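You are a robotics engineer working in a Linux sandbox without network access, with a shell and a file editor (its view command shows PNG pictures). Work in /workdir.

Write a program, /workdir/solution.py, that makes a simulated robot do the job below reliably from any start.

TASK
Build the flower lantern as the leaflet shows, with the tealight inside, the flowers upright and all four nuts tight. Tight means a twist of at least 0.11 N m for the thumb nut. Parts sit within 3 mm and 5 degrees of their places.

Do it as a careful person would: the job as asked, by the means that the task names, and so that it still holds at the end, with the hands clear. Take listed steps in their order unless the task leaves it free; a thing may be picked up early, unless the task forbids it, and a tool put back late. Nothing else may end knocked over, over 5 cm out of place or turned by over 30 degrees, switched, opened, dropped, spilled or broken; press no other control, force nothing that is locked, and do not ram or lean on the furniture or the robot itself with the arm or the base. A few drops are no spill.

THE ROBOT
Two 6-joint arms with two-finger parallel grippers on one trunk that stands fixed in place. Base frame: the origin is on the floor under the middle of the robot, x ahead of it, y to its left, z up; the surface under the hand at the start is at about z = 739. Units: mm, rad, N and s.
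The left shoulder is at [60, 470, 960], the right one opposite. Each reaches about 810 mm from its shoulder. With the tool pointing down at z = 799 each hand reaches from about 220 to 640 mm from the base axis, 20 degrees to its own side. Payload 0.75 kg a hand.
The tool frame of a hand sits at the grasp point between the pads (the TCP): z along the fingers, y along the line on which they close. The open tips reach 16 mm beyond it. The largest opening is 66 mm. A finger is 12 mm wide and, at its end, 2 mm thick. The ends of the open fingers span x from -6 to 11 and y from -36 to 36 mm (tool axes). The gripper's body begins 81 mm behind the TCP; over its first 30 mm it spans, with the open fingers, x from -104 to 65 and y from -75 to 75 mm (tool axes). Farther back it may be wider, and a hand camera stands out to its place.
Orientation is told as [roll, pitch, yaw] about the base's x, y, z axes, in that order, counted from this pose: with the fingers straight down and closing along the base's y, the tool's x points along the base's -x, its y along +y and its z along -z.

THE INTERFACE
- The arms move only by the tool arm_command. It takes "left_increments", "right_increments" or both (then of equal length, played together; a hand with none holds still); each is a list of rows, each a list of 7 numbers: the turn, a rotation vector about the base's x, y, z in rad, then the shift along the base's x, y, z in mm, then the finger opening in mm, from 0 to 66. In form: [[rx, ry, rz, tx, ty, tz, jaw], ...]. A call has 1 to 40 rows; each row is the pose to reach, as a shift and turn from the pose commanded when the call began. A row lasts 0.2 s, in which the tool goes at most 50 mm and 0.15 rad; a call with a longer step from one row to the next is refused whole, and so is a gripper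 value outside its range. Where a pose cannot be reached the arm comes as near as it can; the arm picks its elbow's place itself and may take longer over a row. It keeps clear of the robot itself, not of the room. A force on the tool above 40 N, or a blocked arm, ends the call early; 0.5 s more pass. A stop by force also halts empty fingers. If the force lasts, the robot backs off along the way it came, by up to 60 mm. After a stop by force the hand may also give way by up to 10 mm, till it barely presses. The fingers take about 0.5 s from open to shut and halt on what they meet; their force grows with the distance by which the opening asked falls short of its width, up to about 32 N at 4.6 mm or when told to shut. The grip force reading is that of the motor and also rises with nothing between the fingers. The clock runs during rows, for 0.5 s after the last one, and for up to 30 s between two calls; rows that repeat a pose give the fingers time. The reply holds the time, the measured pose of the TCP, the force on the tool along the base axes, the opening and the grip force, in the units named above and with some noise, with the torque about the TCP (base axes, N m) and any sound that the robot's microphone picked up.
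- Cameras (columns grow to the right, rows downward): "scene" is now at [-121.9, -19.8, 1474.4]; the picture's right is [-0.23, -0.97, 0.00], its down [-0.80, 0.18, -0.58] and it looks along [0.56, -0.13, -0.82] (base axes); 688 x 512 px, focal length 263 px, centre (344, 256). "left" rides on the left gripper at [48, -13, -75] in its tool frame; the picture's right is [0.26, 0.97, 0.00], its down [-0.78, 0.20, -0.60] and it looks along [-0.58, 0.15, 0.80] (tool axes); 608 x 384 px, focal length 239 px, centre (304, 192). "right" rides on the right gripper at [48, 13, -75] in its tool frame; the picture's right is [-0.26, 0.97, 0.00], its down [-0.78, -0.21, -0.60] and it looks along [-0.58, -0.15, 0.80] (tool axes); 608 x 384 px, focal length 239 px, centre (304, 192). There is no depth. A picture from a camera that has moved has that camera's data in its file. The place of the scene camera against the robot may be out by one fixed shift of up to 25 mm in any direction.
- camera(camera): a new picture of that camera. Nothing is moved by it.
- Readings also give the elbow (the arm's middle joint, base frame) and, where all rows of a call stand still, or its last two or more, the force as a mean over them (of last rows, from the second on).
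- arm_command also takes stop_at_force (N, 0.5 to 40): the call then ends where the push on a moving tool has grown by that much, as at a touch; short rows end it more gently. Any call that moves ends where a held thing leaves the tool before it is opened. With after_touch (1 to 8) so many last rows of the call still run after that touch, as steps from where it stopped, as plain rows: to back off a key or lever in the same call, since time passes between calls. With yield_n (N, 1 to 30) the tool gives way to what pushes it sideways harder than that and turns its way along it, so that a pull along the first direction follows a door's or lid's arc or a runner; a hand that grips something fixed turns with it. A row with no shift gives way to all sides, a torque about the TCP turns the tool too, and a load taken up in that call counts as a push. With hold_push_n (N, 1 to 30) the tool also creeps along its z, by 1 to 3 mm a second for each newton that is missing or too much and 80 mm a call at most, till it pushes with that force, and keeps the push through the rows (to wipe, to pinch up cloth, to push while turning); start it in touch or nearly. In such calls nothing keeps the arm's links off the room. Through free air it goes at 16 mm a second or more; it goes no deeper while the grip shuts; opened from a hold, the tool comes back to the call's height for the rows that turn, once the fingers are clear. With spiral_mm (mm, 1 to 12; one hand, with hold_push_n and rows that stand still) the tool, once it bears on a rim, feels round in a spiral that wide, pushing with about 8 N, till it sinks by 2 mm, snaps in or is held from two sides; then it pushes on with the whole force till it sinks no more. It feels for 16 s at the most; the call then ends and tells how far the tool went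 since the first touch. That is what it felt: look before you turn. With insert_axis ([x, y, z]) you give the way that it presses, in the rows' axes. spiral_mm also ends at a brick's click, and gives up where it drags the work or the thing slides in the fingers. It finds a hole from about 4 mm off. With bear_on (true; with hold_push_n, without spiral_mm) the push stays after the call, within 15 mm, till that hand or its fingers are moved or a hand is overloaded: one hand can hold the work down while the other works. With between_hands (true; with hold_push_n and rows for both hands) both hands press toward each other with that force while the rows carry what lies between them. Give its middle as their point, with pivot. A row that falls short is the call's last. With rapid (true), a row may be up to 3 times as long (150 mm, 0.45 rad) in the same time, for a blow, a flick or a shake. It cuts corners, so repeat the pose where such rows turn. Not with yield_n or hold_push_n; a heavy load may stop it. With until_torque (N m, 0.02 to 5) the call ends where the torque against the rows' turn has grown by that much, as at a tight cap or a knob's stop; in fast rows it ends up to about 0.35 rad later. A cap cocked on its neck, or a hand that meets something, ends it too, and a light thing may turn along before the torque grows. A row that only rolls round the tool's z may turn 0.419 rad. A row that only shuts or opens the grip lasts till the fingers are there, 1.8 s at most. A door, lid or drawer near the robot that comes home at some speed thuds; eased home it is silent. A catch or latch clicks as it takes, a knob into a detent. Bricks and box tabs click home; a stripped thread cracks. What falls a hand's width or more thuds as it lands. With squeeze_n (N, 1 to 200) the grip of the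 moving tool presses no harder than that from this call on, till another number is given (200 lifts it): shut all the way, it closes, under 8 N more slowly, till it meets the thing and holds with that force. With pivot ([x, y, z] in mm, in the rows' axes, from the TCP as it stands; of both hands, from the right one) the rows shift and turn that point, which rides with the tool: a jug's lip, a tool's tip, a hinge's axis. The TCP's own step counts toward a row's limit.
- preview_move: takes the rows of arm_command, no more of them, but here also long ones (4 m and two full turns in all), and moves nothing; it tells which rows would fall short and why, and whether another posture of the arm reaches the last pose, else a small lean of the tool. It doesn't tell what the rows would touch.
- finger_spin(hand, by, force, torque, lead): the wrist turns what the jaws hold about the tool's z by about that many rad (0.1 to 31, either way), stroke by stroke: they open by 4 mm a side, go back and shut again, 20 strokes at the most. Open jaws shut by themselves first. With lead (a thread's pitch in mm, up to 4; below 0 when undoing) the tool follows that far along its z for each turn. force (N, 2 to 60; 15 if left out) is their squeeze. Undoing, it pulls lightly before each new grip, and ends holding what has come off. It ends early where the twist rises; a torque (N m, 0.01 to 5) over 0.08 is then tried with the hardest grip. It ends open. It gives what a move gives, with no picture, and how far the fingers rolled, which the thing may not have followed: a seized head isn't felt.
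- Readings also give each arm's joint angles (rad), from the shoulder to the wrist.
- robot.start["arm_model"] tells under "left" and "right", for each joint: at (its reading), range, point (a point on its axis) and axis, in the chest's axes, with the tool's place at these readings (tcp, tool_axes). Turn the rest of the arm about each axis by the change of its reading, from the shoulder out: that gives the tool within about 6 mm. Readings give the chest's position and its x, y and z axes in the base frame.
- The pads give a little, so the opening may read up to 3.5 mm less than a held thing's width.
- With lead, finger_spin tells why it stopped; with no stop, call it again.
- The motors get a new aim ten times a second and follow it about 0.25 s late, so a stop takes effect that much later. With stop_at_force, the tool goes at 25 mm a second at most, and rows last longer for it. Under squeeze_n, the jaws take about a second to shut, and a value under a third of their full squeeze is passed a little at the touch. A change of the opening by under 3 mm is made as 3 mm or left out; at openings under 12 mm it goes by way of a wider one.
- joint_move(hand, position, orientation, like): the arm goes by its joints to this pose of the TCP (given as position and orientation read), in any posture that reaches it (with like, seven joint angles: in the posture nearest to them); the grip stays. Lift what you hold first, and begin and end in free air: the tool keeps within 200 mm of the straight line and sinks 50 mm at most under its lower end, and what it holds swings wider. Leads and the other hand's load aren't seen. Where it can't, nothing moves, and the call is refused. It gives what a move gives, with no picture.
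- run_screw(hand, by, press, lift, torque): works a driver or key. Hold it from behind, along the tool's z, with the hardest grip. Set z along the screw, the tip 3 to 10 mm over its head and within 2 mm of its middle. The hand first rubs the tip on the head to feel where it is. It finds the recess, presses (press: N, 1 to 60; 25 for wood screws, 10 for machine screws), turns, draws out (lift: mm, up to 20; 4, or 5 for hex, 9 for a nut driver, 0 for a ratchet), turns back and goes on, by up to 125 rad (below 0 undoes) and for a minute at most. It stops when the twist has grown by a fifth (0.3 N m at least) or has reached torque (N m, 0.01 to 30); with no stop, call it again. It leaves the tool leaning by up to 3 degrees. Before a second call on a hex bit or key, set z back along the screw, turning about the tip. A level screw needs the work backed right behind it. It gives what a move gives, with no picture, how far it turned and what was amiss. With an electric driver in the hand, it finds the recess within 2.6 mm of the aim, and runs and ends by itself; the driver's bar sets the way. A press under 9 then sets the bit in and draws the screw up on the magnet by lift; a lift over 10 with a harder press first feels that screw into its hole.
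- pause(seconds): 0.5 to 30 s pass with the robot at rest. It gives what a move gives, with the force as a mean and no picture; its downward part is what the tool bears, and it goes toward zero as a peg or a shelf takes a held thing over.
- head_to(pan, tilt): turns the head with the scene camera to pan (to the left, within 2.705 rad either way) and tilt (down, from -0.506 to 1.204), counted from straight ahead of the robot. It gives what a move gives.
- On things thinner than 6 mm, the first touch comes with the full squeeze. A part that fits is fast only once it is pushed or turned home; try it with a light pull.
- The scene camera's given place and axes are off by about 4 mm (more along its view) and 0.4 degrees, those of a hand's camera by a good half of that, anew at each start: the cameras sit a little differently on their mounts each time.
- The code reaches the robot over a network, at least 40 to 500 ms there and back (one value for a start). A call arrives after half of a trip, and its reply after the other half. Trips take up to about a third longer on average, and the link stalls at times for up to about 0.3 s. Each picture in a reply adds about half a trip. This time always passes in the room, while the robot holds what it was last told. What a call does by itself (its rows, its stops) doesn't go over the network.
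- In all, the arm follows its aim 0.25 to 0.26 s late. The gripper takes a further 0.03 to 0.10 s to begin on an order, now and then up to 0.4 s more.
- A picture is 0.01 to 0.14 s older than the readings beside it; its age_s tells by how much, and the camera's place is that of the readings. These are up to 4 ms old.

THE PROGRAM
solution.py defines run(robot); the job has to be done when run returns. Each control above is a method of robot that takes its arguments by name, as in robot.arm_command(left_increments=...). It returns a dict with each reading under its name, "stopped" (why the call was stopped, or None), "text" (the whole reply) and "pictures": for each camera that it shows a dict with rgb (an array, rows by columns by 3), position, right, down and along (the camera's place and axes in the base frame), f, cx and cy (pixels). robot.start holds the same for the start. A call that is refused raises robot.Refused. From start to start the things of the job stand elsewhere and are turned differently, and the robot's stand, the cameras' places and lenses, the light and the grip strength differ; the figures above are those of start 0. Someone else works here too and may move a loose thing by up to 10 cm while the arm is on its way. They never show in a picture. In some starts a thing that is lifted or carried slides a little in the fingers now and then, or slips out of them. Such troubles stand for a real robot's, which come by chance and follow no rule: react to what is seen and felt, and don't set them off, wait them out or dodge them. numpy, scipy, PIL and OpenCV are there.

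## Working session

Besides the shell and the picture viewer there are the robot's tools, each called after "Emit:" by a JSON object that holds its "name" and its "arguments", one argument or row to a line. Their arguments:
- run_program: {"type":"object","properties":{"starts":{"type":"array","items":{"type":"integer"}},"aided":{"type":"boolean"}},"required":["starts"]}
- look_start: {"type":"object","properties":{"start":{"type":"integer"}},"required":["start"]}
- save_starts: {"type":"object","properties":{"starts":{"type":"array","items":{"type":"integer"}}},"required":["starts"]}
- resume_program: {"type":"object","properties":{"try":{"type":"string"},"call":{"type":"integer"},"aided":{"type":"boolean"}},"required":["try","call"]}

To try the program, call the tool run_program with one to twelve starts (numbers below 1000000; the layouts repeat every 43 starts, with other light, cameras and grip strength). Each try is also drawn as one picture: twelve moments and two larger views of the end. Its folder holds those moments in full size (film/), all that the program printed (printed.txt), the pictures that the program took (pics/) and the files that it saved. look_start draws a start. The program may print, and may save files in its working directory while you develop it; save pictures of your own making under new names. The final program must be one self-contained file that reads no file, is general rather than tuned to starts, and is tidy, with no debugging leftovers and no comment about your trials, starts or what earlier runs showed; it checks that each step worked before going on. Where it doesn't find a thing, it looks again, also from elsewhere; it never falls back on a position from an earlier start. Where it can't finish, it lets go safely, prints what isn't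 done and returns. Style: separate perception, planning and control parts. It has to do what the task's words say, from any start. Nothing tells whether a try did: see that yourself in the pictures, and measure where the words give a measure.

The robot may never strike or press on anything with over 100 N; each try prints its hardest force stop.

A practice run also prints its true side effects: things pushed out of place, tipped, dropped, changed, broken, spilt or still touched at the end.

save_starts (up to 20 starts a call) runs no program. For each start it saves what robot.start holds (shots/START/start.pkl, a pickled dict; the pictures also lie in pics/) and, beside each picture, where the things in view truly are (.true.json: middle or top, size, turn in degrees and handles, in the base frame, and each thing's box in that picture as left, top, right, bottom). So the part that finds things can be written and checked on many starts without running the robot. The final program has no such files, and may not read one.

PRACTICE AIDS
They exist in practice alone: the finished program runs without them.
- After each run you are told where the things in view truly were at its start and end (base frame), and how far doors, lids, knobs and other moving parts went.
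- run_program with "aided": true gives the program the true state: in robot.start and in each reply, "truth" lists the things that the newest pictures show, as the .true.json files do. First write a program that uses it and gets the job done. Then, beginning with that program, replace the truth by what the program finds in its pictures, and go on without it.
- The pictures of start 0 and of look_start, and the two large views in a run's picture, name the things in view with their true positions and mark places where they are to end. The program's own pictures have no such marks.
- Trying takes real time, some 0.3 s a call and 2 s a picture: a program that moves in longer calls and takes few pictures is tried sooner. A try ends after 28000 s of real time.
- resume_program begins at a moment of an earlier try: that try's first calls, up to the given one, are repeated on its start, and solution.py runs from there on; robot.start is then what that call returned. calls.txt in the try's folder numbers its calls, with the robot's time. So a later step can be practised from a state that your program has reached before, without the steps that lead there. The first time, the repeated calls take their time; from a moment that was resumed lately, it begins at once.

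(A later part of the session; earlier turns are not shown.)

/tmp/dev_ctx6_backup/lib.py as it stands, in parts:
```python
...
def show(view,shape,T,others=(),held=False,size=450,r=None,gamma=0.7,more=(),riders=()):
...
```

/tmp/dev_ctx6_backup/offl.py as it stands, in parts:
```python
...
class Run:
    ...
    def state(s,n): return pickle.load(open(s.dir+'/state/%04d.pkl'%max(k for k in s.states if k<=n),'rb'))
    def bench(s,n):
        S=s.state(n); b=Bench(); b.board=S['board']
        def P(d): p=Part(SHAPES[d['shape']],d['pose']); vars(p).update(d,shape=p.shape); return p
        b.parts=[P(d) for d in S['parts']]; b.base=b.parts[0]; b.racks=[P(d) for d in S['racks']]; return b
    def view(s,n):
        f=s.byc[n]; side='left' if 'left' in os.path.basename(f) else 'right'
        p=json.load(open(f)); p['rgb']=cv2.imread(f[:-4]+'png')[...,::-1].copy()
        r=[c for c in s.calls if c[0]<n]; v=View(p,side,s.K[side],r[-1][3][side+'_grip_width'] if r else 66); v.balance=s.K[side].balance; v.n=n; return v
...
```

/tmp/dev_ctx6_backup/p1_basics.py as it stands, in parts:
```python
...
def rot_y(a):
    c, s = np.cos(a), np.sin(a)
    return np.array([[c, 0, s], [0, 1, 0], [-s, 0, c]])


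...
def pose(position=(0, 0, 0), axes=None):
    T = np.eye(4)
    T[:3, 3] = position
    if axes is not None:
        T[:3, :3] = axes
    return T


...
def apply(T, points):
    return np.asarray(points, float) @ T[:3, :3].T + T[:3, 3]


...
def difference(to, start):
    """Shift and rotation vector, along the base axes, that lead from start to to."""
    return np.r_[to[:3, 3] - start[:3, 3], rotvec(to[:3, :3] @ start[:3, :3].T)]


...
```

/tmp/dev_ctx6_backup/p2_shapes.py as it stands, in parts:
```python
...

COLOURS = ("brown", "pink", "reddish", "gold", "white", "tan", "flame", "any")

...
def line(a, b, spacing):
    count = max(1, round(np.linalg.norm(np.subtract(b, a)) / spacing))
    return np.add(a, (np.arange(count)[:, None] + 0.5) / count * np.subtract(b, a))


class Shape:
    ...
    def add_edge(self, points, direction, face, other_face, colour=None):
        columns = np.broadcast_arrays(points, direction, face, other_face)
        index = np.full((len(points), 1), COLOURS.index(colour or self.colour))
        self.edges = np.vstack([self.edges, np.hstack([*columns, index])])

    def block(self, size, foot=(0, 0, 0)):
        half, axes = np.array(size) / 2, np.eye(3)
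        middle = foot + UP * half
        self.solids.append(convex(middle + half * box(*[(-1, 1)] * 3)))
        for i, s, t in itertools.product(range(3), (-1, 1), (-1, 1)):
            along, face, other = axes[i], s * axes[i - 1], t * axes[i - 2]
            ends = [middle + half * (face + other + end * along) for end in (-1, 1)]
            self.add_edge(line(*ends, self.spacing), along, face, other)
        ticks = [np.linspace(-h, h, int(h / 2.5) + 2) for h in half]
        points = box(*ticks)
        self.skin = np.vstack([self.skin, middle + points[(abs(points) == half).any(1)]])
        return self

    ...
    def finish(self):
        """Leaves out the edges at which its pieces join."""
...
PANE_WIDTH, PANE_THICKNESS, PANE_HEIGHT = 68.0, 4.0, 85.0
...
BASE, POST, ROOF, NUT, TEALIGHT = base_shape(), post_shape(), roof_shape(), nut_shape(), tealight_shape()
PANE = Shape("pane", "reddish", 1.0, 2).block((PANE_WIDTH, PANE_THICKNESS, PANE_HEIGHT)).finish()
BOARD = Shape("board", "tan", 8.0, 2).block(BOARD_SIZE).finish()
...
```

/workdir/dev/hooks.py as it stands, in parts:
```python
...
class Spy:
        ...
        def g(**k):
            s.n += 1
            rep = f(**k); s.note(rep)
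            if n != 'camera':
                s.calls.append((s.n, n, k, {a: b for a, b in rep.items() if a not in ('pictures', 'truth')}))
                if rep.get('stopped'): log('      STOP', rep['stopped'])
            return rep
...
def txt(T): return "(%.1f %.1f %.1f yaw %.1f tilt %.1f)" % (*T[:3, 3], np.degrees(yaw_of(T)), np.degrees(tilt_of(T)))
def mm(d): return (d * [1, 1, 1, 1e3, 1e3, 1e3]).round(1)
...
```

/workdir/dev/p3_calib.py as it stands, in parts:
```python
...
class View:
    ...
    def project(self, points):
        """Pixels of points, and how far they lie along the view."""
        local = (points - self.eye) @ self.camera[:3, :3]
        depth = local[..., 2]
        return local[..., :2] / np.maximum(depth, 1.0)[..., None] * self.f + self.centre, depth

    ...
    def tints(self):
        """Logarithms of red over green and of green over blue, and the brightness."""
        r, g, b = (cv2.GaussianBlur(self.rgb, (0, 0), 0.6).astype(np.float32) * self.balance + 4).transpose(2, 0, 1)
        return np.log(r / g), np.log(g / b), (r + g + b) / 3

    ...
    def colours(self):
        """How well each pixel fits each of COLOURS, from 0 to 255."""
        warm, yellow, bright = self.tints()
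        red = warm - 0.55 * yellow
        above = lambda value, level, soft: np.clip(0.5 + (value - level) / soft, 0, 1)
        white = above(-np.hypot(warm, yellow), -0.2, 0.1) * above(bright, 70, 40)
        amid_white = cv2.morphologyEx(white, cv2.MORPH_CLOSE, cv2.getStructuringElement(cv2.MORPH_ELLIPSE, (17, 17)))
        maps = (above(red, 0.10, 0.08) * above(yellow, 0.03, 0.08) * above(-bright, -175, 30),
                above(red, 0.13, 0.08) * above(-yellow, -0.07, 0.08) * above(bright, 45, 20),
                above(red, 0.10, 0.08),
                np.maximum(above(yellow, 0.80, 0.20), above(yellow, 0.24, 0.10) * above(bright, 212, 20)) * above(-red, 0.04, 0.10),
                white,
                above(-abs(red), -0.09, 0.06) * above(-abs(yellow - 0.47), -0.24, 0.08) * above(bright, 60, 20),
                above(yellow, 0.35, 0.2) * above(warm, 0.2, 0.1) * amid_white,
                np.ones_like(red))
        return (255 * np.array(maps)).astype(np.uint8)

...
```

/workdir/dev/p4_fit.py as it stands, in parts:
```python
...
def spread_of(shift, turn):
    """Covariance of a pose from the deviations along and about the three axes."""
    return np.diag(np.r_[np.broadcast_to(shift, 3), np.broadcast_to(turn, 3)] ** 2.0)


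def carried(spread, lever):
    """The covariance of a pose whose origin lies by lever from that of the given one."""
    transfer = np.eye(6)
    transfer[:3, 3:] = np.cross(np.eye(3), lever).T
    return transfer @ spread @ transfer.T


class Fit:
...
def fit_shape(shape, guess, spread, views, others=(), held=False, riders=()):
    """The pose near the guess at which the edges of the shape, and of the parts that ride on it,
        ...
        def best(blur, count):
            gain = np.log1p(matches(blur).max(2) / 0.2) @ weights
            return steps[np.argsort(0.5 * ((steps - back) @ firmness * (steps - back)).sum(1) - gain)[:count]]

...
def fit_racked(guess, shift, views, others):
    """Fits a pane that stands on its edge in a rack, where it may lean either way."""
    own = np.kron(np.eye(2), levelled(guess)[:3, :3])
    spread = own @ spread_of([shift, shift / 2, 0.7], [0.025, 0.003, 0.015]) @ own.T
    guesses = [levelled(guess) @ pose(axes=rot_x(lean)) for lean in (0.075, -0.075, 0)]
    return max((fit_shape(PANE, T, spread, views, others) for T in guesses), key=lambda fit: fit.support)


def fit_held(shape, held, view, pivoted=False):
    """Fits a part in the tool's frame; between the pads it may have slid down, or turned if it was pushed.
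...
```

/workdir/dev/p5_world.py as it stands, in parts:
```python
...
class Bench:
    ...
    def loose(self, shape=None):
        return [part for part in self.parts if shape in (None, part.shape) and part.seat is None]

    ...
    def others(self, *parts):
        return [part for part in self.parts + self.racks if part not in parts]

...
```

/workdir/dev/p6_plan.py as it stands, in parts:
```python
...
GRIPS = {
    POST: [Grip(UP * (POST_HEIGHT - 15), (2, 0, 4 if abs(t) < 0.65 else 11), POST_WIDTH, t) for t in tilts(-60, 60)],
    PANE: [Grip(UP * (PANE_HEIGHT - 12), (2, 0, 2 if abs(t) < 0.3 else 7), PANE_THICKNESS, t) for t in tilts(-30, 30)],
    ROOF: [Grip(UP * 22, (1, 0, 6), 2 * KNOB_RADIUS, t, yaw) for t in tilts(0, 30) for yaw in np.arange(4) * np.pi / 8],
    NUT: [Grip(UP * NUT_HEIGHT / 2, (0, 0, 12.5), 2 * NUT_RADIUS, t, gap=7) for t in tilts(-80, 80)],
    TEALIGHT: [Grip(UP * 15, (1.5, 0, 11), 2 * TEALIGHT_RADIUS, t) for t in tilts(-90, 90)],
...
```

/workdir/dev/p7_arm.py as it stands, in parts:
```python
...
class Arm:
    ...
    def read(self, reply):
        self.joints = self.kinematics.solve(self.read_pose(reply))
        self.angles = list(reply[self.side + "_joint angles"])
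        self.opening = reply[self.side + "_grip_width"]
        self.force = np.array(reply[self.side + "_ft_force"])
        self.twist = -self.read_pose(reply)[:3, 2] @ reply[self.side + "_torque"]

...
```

View /tmp/m.png

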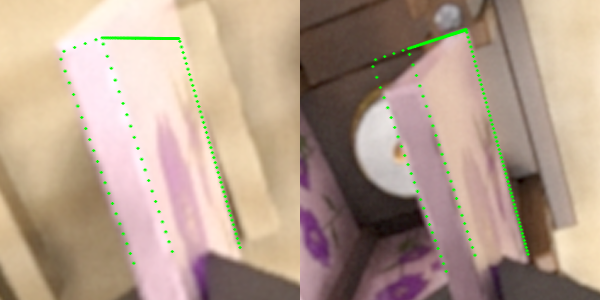

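```bash
cd /workdir; export OMP_NUM_THREADS=1 OPENBLAS_NUM_THREADS=1; cat > /tmp/v.py <<'E'
exec(open('/workdir/dev/offl.py').read())
R=Run('033_start86'); S=R.state(493); a=S['arms']['right']; ims=[]
print(mm(difference(a['held'],GRIPS[PANE][a['grip']].held)))
for n in (434,495):
    v=R.view(n); best=[]
    for x in range(-2,14,2):
      for t in (-0.1,-0.05,0,0.05,0.1):
        for rz in (0,):
            h=a['held'].copy(); h[:3,:3]=GRIPS[PANE][a['grip']].held[:3,:3]; g=pose([2+x,0,8],rot_y(t))@pose([-2,0,-8])@h
            f=fit_shape(PANE,g,carried(spread_of([1,0.3,1.5],[0.004,0.02,0.004]),g[:3,3]-[2,0,8]),[v],held=True); best.append((f.support,x,t,f.pose))
    best.sort(key=lambda b:-b[0]); print([(round(b[0],2),b[1],b[2]) for b in best[:6]], mm(difference(best[0][3],a['held'])))
    ims.append(show(v,PANE,best[0][3],held=True,size=330,r=90))
    c=v.colours[2]; v2=copy.copy(v); v2.rgb=np.dstack([c]*3); ims.append(show(v2,PANE,best[0][3],held=True,size=330,r=90))
cv2.imwrite('/tmp/m.png',np.hstack(ims))
E
python3 /tmp/v.py
```

```text
[ -1.84  -0.34  -0.5    1.13  -5.7  -54.91]
[(np.float64(0.38), 4, -0.1), (np.float64(0.38), 6, -0.05), (np.float64(0.38), 4, -0.05), (np.float64(0.37), 2, -0.1), (np.float64(0.36), 6, -0.1), (np.float64(0.35), 0, -0.05)] [ -1.79   0.06  -0.35  -5.16 -78.51  49.07]
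[(np.float64(0.85), 4, 0), (np.float64(0.85), 4, -0.05), (np.float64(0.85), 4, -0.1), (np.float64(0.85), 6, 0), (np.float64(0.85), 6, -0.05), (np.float64(0.84), 10, -0.05)] [  2.31  -0.02   0.27  -2.78 -40.43  53.04]
```

View /tmp/m.png

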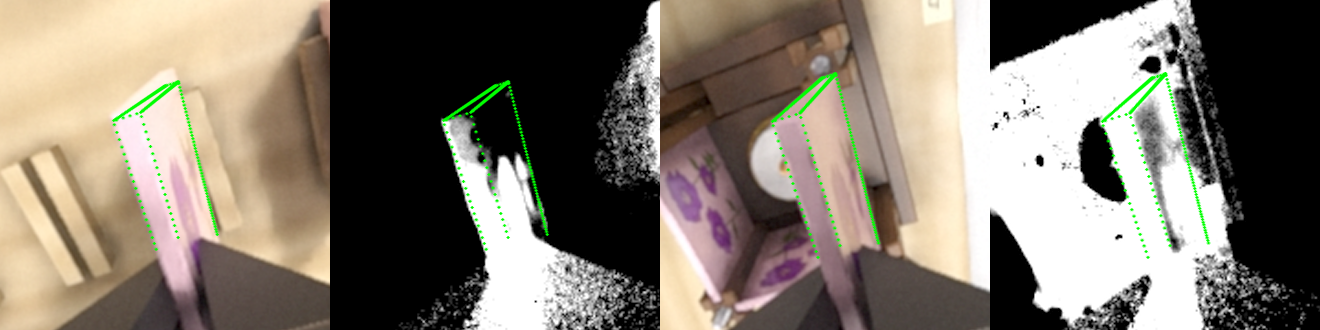

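```bash
cd /workdir; export OMP_NUM_THREADS=1 OPENBLAS_NUM_THREADS=1; grep -n '"pink"' dev/p*.py; cat > /tmp/e1.py <<'E'
from dev.sub import sub
sub('p2_shapes.py','("brown", "pink", "reddish",','("brown", "rosy", "reddish",')
sub('p3_calib.py','''                above(red, 0.13, 0.08) * above(-yellow, -0.07, 0.08) * above(bright, 45, 20),
''','''                np.maximum(above(red, 0.09, 0.08), above(-yellow, -0.2, 0.1) * above(bright, 190, 30)),
''')
sub('p2_shapes.py','''    def block(self, size, foot=(0, 0, 0)):''','''    def block(self, size, foot=(0, 0, 0), colour=None):''')
sub('p2_shapes.py','''            self.add_edge(line(*ends, self.spacing), along, face, other)''','''            self.add_edge(line(*ends, self.spacing), along, face, other, colour)''')
sub('p2_shapes.py','''.block((PANE_WIDTH, PANE_THICKNESS, PANE_HEIGHT)).finish()''','''.block((PANE_WIDTH, PANE_THICKNESS, PANE_HEIGHT), colour="rosy").finish()''')
E
python3 -c "exec(open('/tmp/e1.py').read())"; cat > /tmp/v.py <<'E'
exec(open('/workdir/dev/offl.py').read())
R=Run('033_start86'); S=R.state(493); a=S['arms']['right']; ims=[]
h=a['held'].copy(); h[:3,:3]=GRIPS[PANE][a['grip']].held[:3,:3]
for n in (434,495):
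    v=R.view(n); f=fit_held(PANE,h,v); print(n,f.support,mm(difference(f.pose,h)))
    ims.append(show(v,PANE,f.pose,held=True,size=330,r=90))
    c=v.colours[1]; v2=copy.copy(v); v2.rgb=np.dstack([c]*3); ims.append(show(v2,PANE,f.pose,held=True,size=330,r=90))
    w,y,b=v.tints()
    for p in ((30,0,-2),(34,0,40),(25,2,50),(25,-25,50)):
        q=v.project(apply(v.tool,p))[0].astype(int); print(p,v.rgb[q[1],q[0]],'%.2f %.2f %.0f'%(w[q[1],q[0]],y[q[1],q[0]],b[q[1],q[0]]))
for n in (345,371,425):
    v=R.view(n); b=R.bench(n); p=min(b.loose(PANE),key=lambda p:np.linalg.norm(p.middle-apply(v.tool,(0,0,80)))); f=fit_racked(p.pose,3,[v],b.others(p)); print(n,f.support,txt(f.pose))
cv2.imwrite('/tmp/m.png',np.hstack(ims))
E
python3 /tmp/v.py
```

```text
dev/p2_shapes.py:7:COLOURS = ("brown", "pink", "reddish", "gold", "white", "tan", "flame", "any")
434 0.7783535819813457 [  2.15  -0.06   1.16  -1.32 -45.63  -5.47]
(30, 0, -2) [255 217 227] 0.13 -0.03 242
(34, 0, 40) [255 235 220] 0.05 0.08 246
(25, 2, 50) [254 225 200] 0.09 0.13 236
(25, -25, 50) [211 176 128] 0.15 0.32 179
495 0.8334140021951181 [  2.32  -0.     0.1   -0.25 -46.39  -1.86]
(30, 0, -2) [143 106 114] 0.26 -0.05 131
(34, 0, 40) [209 165 146] 0.19 0.13 182
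(25, 2, 50) [182 140 128] 0.22 0.10 158
(25, -25, 50) [74 57 49] 0.18 0.14 71
345 0.7579423521450114 (445.67 -404.87 748.45 yaw 0.28 tilt 4.52)
371 0.7815992804363795 (445.58 -348.88 747.30 yaw 0.43 tilt 4.77)
425 0.8273960861097677 (445.41 -292.52 747.32 yaw 0.32 tilt 4.83)
```

View /tmp/m.png

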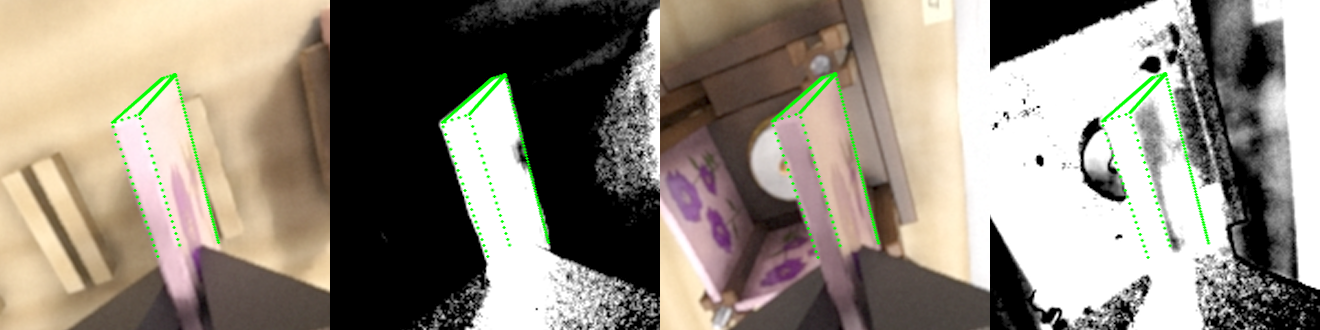

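```bash
cd /workdir; ls dev; wc -l dev/p*.py
```

```text
__pycache__
band.py
build.py
cal
cl.py
det.py
det2.py
dm.py
hooks.py
kerr.py
kin0.py
lagdata.py
lg.sh
lib.py
mont.py
off.py
off10.py
offl.py
old_p7.txt
p1_basics.py
p2_shapes.py
p3_calib.py
p4_fit.py
p5_world.py
p5z_find.py
p6_plan.py
p7_arm.py
p8_skills.py
p9_task.py
plansim.py
rig.py
sfm.py
smoke.py
st.py
sub.py
sv
svload.py
tab.py
tr.py
views.py
world3.py
   199 dev/p1_basics.py
   202 dev/p2_shapes.py
   183 dev/p3_calib.py
   174 dev/p4_fit.py
   107 dev/p5_world.py
   235 dev/p5z_find.py
   452 dev/p6_plan.py
   174 dev/p7_arm.py
   450 dev/p8_skills.py
   192 dev/p9_task.py
    67 dev/plansim.py
  2435 total
```

```bash
cd /workdir; cat dev/p8_skills.py
```

```text
# ======================================================================================
# Control: the hands' skills
# ======================================================================================

PARKED = {side: pose((260, 440 * sign, 1000), POINTING_DOWN) for side, sign in SIDES.items()}
# From where the left hand surveys the bench (x, y, z, roll, pitch, yaw); the right one mirrors it.
SURVEY = ((240, 370, 1000, 0.1, 0.3, 0.2), (330, 330, 1000, 0, 0.2, -0.2), (430, 340, 980, 0.1, -0.1, 0.6),
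          (530, 300, 965, 0, -0.35, -0.3), (510, 210, 975, 0.15, -0.3, 0.5), (520, 150, 965, -0.35, -0.4, -0.9),
          (430, 130, 990, -0.35, -0.1, -1.6), (400, 200, 950, 0.05, 0.15, -2.3), (290, 130, 1020, -0.25, 0.1, -1.2),
          (250, 130, 980, -0.1, 0.15, -0.3), (350, 150, 950, 0.2, -0.2, 0.5), (450, 140, 950, -0.15, -0.25, 0.0),
          (400, 300, 1010, 0, 0.1, 2.0))
# The aim is off by these shifts in turn, where a part doesn't go in at once.
SEARCH = np.vstack([np.zeros((2, 3)), 1.2 * ring_directions(4), 2.2 * ring_directions(6) @ rot_z(0.5), 3.2 * ring_directions(6)])
STROKE = 2.7          # the wrist rolls from minus to plus this angle
FREE_RUN = 36.0       # a nut that is set on its rod turns at least this far before it meets the roof
NUT_OPENING = 27.0
GENTLE_SQUEEZE, FULL_SQUEEZE = 12.0, 200.0  # in N; the tealight's shell is thin
TIGHT = 0.19          # the twist, in N m, to which the nuts are tightened; the wrist's friction is part of it


class Hand:
    """An arm that takes, carries and puts the bench's parts."""

    def __init__(self, arm, planner):
        self.arm, self.side, self.planner, self.bench = arm, arm.side, planner, planner.bench
        self.part = self.grip = self.held = None  # what it holds, how, and at which pose in the tool's frame
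        self.goal = None                          # the pose, in the base's frame, at which that is to sit
        self.view = None

    # ---- moving and looking

    def load(self):
        return np.zeros((0, 3)) if self.part is None else apply(self.held, self.part.shape.skin[::7])

    def aloft(self, T):
        return self.planner.aloft(self.side, T, self.load())

    def travel(self, T):
        self.arm.follow(self.planner.way(self.side, self.arm.tool, T, self.load()))
        self.carry()

    def park(self):
        if np.linalg.norm(difference(self.arm.tool, PARKED[self.side])[:3]) > 40:
            self.travel(self.aloft(PARKED[self.side]))

    def carry(self):
        if self.part is not None:
            self.part.pose = self.arm.tool @ self.held

    def look(self):
        self.carry()
        self.view = self.arm.look()
        return self.view

    def survey(self, variant):
        """Views of this hand's half of the bench; each variant looks from somewhat elsewhere."""
        sign, views = SIDES[self.side], []
        if self.part is None:
            self.arm.jaw = FULL_OPENING
        for x, y, z, roll, pitch, yaw in SURVEY:
            place = np.array([x, y * sign, z]) + min(variant, 1) * rot_z(2.4 * variant) @ (35, 0, 0)
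            self.travel(self.aloft(pose(place, tool_axes(roll * sign, pitch, yaw * sign + 0.3 * np.sin(variant)))))
            views.append(self.look())
            if self.part is not None:
                self.view.free = self.view.uncovered(self.load())
        self.park()
        return views

    def locate(self, part, shift=3.0):
        """Corrects, by the last view, the pose of a part that stands on the bench."""
        if part is self.bench.base:
            return self.locate_lantern(shift)
        on_edge = -2 < self.bench.beyond_edge(part.pose[:3, 3]) < part.shape.radius
        flat = not on_edge and tilt_of(part.pose) < (0.1 if part.shape.turns else 0.5)
        lean = 0.003 if flat else 0.03 if part.shape.turns else 0.05
        spread = spread_of([shift, shift, 0.5 if flat else 0.9], [lean, lean, shift / max(part.shape.radius, 40)])
        if part.shape is PANE:
            fit = fit_racked(part.pose, shift, [self.view], self.bench.others(part))
        else:
            fit = fit_shape(part.shape, levelled(part.pose) if flat else part.pose, spread, [self.view], self.bench.others(part))
        log("   locate", part.shape.name, txt(fit.pose), mm(difference(fit.pose, part.pose)), "%.2f %d" % (fit.support, fit.seen))
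        debug(self.view, part.shape, fit.pose, self.bench.others(part), False, (), fit.support)
        if fit.seen > 60:
            if fit.support < (0.35 if np.linalg.norm((fit.pose - part.pose)[:3, 3]) < shift else 0.5):
                raise Trouble(f"the {part.shape.name} is not where it was")
            part.pose = fit.pose

    def locate_lantern(self, shift, pivot=None, swing=0.0):
        """Corrects the lantern's pose by the last view; it may have swung about a pivot."""
        bench = self.bench
        guesses = swung(bench.base.pose, bench.base.pose[:3, 3] if pivot is None else pivot, swing)
        fit = fit_lantern(guesses, spread_of([shift, shift, max(0.5, shift / 4)], [0.003, 0.003, shift / 80]), [self.view], bench)
        debug(self.view, BASE, fit.pose, bench.others(*bench.lantern()), False, bench.riders(), fit.support)
        if fit.seen > 60:
            if fit.support < 0.47:
                raise Trouble("the lantern is not where it was")
            bench.move_base(fit.pose)

    def squared(self, held):
        """A pose in the tool's frame without what the pads don't allow."""
        axes, shape = held[:3, :3], self.part.shape
        point = apply(held, self.grip.point) * [1, 0, 1]
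        axes = turn_between(axes[:, 2], unit(axes[:, 2] * [1, 0, 1])) @ axes
        if shape in (POST, PANE):
            axes = axes @ rot_z(-wrap(np.arctan2(axes[1, 0], axes[1, 1]), np.pi))
        return pose(point, axes) @ pose(-self.grip.point)

    def feel_held(self, pivoted=False):
        """Looks how the held part lies between the pads."""
        fit = fit_held(self.part.shape, self.squared(self.held), self.look(), pivoted)
        log("   held", mm(difference(fit.pose, self.held)), "%.2f %d" % (fit.support, fit.seen))
        debug(self.view, self.part.shape, fit.pose, (), True, (), fit.support)
        if fit.support < 0.35:
            raise Trouble(f"the {self.part.shape.name} isn't seen between the fingers")
        self.held = fit.pose
        self.carry()

    # ---- taking and putting

    def holds(self, width):
        return -max(3.8, 0.15 * width) < self.arm.opening - width < 1.5 and self.arm.opening > 1.2

    def shut_on(self, shape, width):
        self.arm.set_jaw(0, squeeze_n=GENTLE_SQUEEZE if shape is TEALIGHT else FULL_SQUEEZE)
        log("   width", self.arm.opening)
        if not self.holds(width):
            raise Trouble(f"the grip missed the {shape.name}")

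    def grasp(self, part, grip, tool):
        """Looks at the part from near and shuts the fingers on it; returns where the tool was to be for that."""
        arm, in_part = self.arm, inverse(part.pose) @ tool
        arm.jaw = grip.opening
        self.travel(backed(tool, STAND_OFF))
        self.look()
        self.locate(part)
        tool = part.pose @ in_part
        arm.line(backed(tool, 22))
        arm.line(backed(tool, 5), 60)
        arm.settle(tool, across=1.0, along=1.0, angle=0.02, tries=6)
        log("   at grip", mm(arm.miss(tool, (0, 0, 0))))
        self.shut_on(part.shape, grip.width)
        return tool

    def take(self, part, grip):
        arm = self.arm
        tool = self.grasp(part, grip, self.planner.taking(self.side, part, grip, self.planner.obstacles(part))[1])
        self.part, self.grip = part, grip
        self.held = self.squared(inverse(arm.tool) @ tool @ grip.held)
        into = np.kron(np.eye(2), arm.tool[:3, :3].T)
        spread = into @ spread_of([1.5, 1.5, 0.5], [0.005, 0.005, 0.02]) @ into.T
        fit = fit_shape(part.shape, self.held, spread, [self.look()], self.bench.others(part), held=True)
        log("   gripped", mm(difference(fit.pose, self.held)), "%.2f %d" % (fit.support, fit.seen))
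        self.held = fit.pose
        arm.line(raised(arm.tool, LIFT), 60)
        self.feel_held()

    def press(self, T, depth):
        """Goes down to depth below T, or bears on what is in the way; returns how far above T the tool then is."""
        self.arm.line(raised(T, -depth), 20, bearing=True)
        self.carry()
        return self.arm.tool[2, 3] - T[2, 3]

    def let_go(self):
        self.arm.relax()
        self.carry()
        self.arm.set_jaw(self.arm.opening + 1 + RELEASE)
        self.part = None
        self.arm.line(raised(self.arm.tool, STAND_OFF), 60)

    def ways_held(self):
        """The poses in the tool's frame to plan with: as the part is held and, if that is near enough, as it was to be."""
        off = difference(*(held @ pose(self.grip.point) for held in (self.held, self.grip.held)))
        return [self.held, self.grip.held][:2 if np.linalg.norm(off[:3]) < 5 and np.linalg.norm(off[3:]) < 0.1 else 1]

    def placing(self, places, lift=LIFT):
        """The pose in which the held part is best let go on one of the places, or None."""
        for held in self.ways_held():
            tool = self.planner.putting(self.side, self.part.shape, places, held, self.grip.width, self.planner.obstacles(self.part), lift)[1]
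            if tool is not None:
                return tool @ held

    def seating(self, seat):
        return self.placing([self.bench.seat_pose(self.part.shape, seat)], ENTRY[self.part.shape] + 12)

    def put(self, places):
        """Stands the held part on the best of the places."""
        part, place = self.part, self.placing(places)
        if place is None:
            raise Trouble(f"the {part.shape.name} can't be put down as it is held")
        tipped = tilt_of(place) > 0.1
        self.travel(raised(place @ inverse(self.held), LIFT + 5))
        self.feel_held()
        self.arm.line(raised(place @ inverse(self.held), 8), 60)
        left = self.press(place @ inverse(self.held), 4)
        log("   put", "%.1f" % left, self.arm.force)
        if left > 4:
            raise Trouble(f"something is in the way of the {part.shape.name}")
        self.let_go()
        part.pose = standing(*part.middle[:2], places[0][2, 3], yaw_of(part.pose))
        self.look()
        self.locate(part, 5.0 if tipped else 2.0)

    def drag(self, grip, route):
        """Slides the lantern over the board, by each of the route's shifts in turn, watching how it swings."""
        arm, bench = self.arm, self.bench
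        tool = self.grasp(bench.base, grip, bench.base.pose @ grip.tool)
        handle = apply(bench.base.pose, grip.point)
        in_tool, start, origin = apply(inverse(tool), handle), arm.tool, bench.base.pose[:3, 3]
        bench.move_base(shifted(bench.base.pose, (apply(start, in_tool) - handle) * [1, 1, 0]))
        for shift in route[1:]:
            step = (origin + shift - bench.base.pose[:3, 3]) * [1, 1, 0]
            goal = shifted(arm.tool, apply(trailing(bench.base.pose, grip, step), grip.point) - apply(bench.base.pose, grip.point))
            goal = pose([*goal[:2, 3], start[2, 3] - 1], start[:3, :3])
            if self.planner.stretch(self.side, wrists(goal)) > WRIST_REACH + 5:
                break
            arm.line(goal, 60, bearing=True)
            T, handle = trailing(bench.base.pose, grip, step), apply(arm.tool, in_tool)
            bench.move_base(shifted(T, (handle - apply(T, grip.point)) * [1, 1, 0]))
            log("   drag", mm(arm.miss(goal, (0, 0, 0))), arm.force, arm.opening)
            if grip.width == ROD_WIDTH:
                self.look()
                self.locate_lantern(3.0, handle, 0.4)
        self.press(pose([*arm.tool[:2, 3], start[2, 3]], arm.tool[:3, :3]), 3)
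        self.let_go()
        self.look()
        self.locate_lantern(5.0, handle, 0.4)

    def withdraw(self):
        """Gets clear after some trouble, with the part only if that is still held."""
        arm = self.arm
        arm.relax()
        if self.part is not None and not self.holds(self.grip.width):
            self.part = None
        if self.part is None and arm.jaw == 0:
            arm.set_jaw(arm.opening + 1 + RELEASE)
        arm.line(self.aloft(arm.tool), 60)
        self.park()

    # ---- building

    def aim(self, height):
        """The tool's pose with the held part at a height over its seat."""
        base = self.bench.base.pose
        return pose(apply(base, self.goal[:3, 3] + UP * height), rot_z(yaw_of(base)) @ self.goal[:3, :3]) @ inverse(self.held)

    def viewpoint(self, near):
        """A pose level with near from which the camera shows the lantern well."""
        group, best = self.bench.lantern(), (-np.inf, near)
        for shift in np.vstack([np.zeros(3), *(radius * ring_directions(8) for radius in (45, 90, 135))]):
            T = shifted(near, shift)
            if 800 - 3 * np.linalg.norm(shift) > best[0] and self.planner.stretch(self.side, wrists(T)) < WRIST_REACH:
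                others = [*self.bench.others(*group, self.part), Part(self.part.shape, T @ self.held)]
                length = np.minimum(group_edges(group, np.eye(4), self.view.moved_to(T), others, False)[4], 3).sum()
                best = max(best, (min(length, 800) - 3 * np.linalg.norm(shift), T), key=lambda pair: pair[0])
        return best[1]

    def bring(self, seat):
        """Brings the held part near a seat and finds how the two lie."""
        bench, shape = self.bench, self.part.shape
        if shape is NUT:
            self.held = pose(self.held[:3, 3], self.grip.held[:3, :3])
        place = self.seating(seat)
        if place is None:
            raise Trouble(f"the {shape.name} can't be built in as it is held")
        axes = (inverse(bench.base.pose) @ place)[:3, :3]
        self.goal = pose(SEATS[shape][seat][:3, 3], axes)
        if shape is NUT:
            self.goal[:3, :3] = rot_z(self.arm.postures([place @ inverse(self.held)])[0][5] + STROKE) @ axes
        self.travel(self.viewpoint(self.aloft(self.aim(ENTRY[shape] + 12))))
        self.feel_held()
        self.locate_lantern(4.0)
        self.travel(self.aim(ENTRY[shape] + 16))

    def hover(self, entry, offset, pivoted):
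        """Sets the held part just over the height at which something guides it to its seat; returns the
        tool's pose at the touch."""
        arm, guided = self.arm, entry < ENTRY[self.part.shape]
        arm.line(self.aim(entry + 6), 25, guided)
        self.feel_held(pivoted)
        self.locate_lantern(1.5)
        if self.part.shape is NUT:
            self.held = pose(self.held[:3, 3], self.grip.held[:3, :3])
        over = shifted(self.aim(entry + 3), offset)
        arm.line(over, 20, guided)
        arm.settle(over, self.held[:3, 3], across=0.7, tries=3, bearing=guided)
        log("   above", mm(arm.miss(over, self.held[:3, 3])), arm.force, arm.bias * 1e3)
        return raised(over, -3)

    def went_straight(self, entry):
        """Whether the held part is seen to be in its guides, and not just to have turned or slid between the pads."""
        before = self.held
        self.feel_held(True)
        turn = np.linalg.norm(difference(self.held, before)[3:])
        log("   straight %.3f %.1f" % (turn, self.arm.tool[2, 3] - self.aim(entry)[2, 3]))
        return turn < 0.045 and self.arm.tool[2, 3] < self.aim(entry)[2, 3] - 2.5

    def feed(self, entry, offsets):
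        """Sets the held part into what guides it from a height over its seat on, searching if it lands on the rim."""
        for k, offset in enumerate(offsets):
            left = self.press(self.hover(entry, offset, k > 0), 7)
            log("   in %.1f" % left, self.arm.force)
            if left < -3.7 and (self.arm.force[2] < 9 or entry < 10) and (self.part.shape is not PANE or self.went_straight(entry)):
                return
            self.arm.line(self.aim(entry + 11), 30, bearing=True)
        raise Trouble(f"the {self.part.shape.name} doesn't go in")

    def lower(self):
        """Leads the held part down to its seat."""
        arm, shape = self.arm, self.part.shape
        if ENTRY[shape] > 30:
            if any(self.press(self.aim(ENTRY[shape] - depth), 0) > 5 for depth in (17, 29)):
                raise Trouble(f"the {shape.name} jams")
            arm.line(self.aim(18), 45, bearing=True)
            log("   down", mm(arm.miss(self.aim(18), self.held[:3, 3])), arm.force)
        if shape is POST:
            self.feed(BASE_TOP - POCKET_FLOOR, 0.6 * SEARCH[:12])
        for depth in (4, 6, 8):
            left = self.press(self.aim(0), depth)
            log("   seat %.1f" % left, arm.force)
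            if left < (2.0 if depth < 8 else 3.6):
                return
            arm.line(raised(arm.tool, 6), 30, bearing=True)
        raise Trouble(f"the {shape.name} doesn't go home")

    def build(self, seat):
        """Builds in the held part."""
        part, bench = self.part, self.bench
        self.bring(seat)
        if part.shape is NUT:
            return self.screw_on(seat)
        self.feed(ENTRY[part.shape], SEARCH)
        self.lower()
        self.let_go()
        part.seat, part.pose = seat, bench.seat_pose(part.shape, seat)
        try:
            self.look()
            self.locate_lantern(2.0)
            seen = look_at_seat(part.shape, seat, [self.view], bench, bench.others(part), 0.4, 9.0)
            if seen is None or seen.seat is None:
                raise Trouble(f"the {part.shape.name} doesn't sit in its place")
        except Trouble:
            part.seat = None
            raise

    # ---- the nuts

    def screw_on(self, seat):
        """Starts the held nut on its rod, and screws it down."""
        arm, nut = self.arm, self.part
        for offset in SEARCH:
            left = self.press(self.hover(ENTRY[NUT], offset, False), 7)
            log("   on rod %.1f" % left, arm.force)
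            turned = STROKE - arm.joints[5]
            arm.roll(turned)
            arm.relax()
            self.feel_held()
            height = nut.pose[2, 3] - self.bench.seat_pose(NUT, seat)[2, 3]
            log("   height %.1f" % height)
            if height < ENTRY[NUT] - 1:
                self.part, nut.seat, nut.pose = None, seat, raised(self.bench.seat_pose(NUT, seat), height)
                return self.screw_down(nut, turned)
            arm.roll(-STROKE - arm.joints[5], sink=-1.0)
            arm.line(self.aim(ENTRY[NUT] + 11), 30, bearing=True)
        raise Trouble("the nut doesn't go on its rod")

    def over_nut(self, nut, axes):
        """The tool's pose to turn a nut, with the fingertips clear of the roof."""
        plate = self.bench.seat_pose(NUT, nut.seat)[2, 3]
        return pose([*nut.pose[:2, 3], max(plate + 3.5, nut.pose[2, 3] + 2) + FINGERTIP], axes)

    def return_to(self, nut):
        """Brings the open fingers round a nut that is on its rod."""
        grip = BUILDING_GRIPS[NUT][0]
        tool = self.planner.building(self.side, NUT, nut.seat, grip.held, grip.width, self.planner.obstacles(nut))[1]
        axes = rot_z(self.arm.postures([tool])[0][5] - STROKE) @ tool[:3, :3]
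        self.arm.jaw = NUT_OPENING + 4
        self.travel(raised(self.over_nut(nut, axes), 25))
        self.look()
        self.locate_lantern(3.0)
        self.arm.line(raised(self.over_nut(nut, axes), 14), 30)
        self.arm.settle(raised(self.over_nut(nut, axes), 10), across=1.0)
        self.arm.line(raised(self.over_nut(nut, axes), 2), 30)

    def regrip(self, nut):
        """Opens, rolls back and shuts on the nut again; returns its gap over the roof."""
        arm, bench = self.arm, self.bench
        arm.set_jaw(NUT_OPENING)
        views = [self.look()]
        arm.roll(-STROKE - arm.joints[5])
        fit = fit_shape(NUT, nut.pose, spread_of([1.5, 1.5, 1], [0.002, 0.002, 1e-4]), [*views, self.look()], bench.others(nut))
        gap = fit.pose[2, 3] - bench.seat_pose(NUT, nut.seat)[2, 3]
        log("   nut gap %.2f" % gap, mm(difference(fit.pose, nut.pose))[:3], "%.2f" % fit.support, apply(inverse(arm.tool), fit.pose[:3, 3]))
        debug(self.view, NUT, fit.pose, (), False, (), fit.support)
        if fit.support < 0.4:
            raise Trouble("the nut isn't seen on its rod")
        bench.move_base(shifted(bench.base.pose, (fit.pose - nut.pose)[:3, 3] * [1, 1, 0]))
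        nut.pose = levelled(fit.pose)
        tool = self.over_nut(nut, rot_z(yaw_of(arm.tool @ pose(axes=POINTING_DOWN))) @ POINTING_DOWN)
        miss = arm.miss(tool, (0, 0, 12))
        if np.hypot(*miss[:2]) > 1.5 or abs(miss[2]) > 1.5 or np.hypot(*miss[3:5]) > 0.025:
            arm.settle(tool, (0, 0, 12), across=1.0, along=1.2, angle=0.016)
            log("   settled", mm(miss), mm(arm.miss(tool, (0, 0, 12))))
        self.shut_on(NUT, 2 * NUT_RADIUS)
        return gap

    def stroke(self, free):
        """Turns the gripped nut, briskly by as much as it is known to run free and then step by step,
        till it resists or the wrist's stroke ends; tells whether it resists."""
        arm = self.arm
        if free > 0.3 and arm.roll(min(free, STROKE - arm.joints[5]), until_torque=0.12):
            return True
        while arm.joints[5] < STROKE - 0.1:
            arm.roll(0.15)
            log("   step q6 %.2f" % arm.joints[5], "%.2f" % arm.twist, arm.force)
            if arm.twist > 0.095:
                return True
        return False

    def tighten(self):
        """Twists the gripped nut, pressing on it so that the lantern doesn't turn along; tells whether it is tight."""
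        arm, twists = self.arm, [0.0]
        for k in range(14):
            arm.roll(0.025, sink=0.7 * (k < 8))
            twists.append(arm.twist)
            log("   more q6 %.2f" % arm.joints[5], "%.2f" % arm.twist, arm.force)
            if min(twists[-2:]) > TIGHT or (k > 2 and max(twists[-3:]) < 0.07) or arm.joints[5] > STROKE + 0.25:
                break
        return min(twists[-2:]) > TIGHT or np.median(twists[-5:]) > 0.8 * TIGHT

    def screw_down(self, nut, turned=None):
        """Screws down a nut round which the fingers are, and which has been turned by that much, if that is known."""
        arm = self.arm
        for _ in range(14):
            gap = self.regrip(nut)
            begin = arm.joints[5]
            free = 2 * STROKE * (gap > 1.8) if turned is None else FREE_RUN - turned
            nut.tight = self.stroke(free) and self.tighten()
            turned = turned and turned + arm.joints[5] - begin
            log("   turned", turned, arm.twist, arm.force, nut.tight)
            if nut.tight:
                break
            arm.relax()
            nut.pose = raised(nut.pose, -0.6)
        self.let_go()
        self.look()
        self.locate_lantern(4.0, nut.pose[:3, 3], 0.75)
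        if not nut.tight:
            raise Trouble("the nut doesn't get tight")
```

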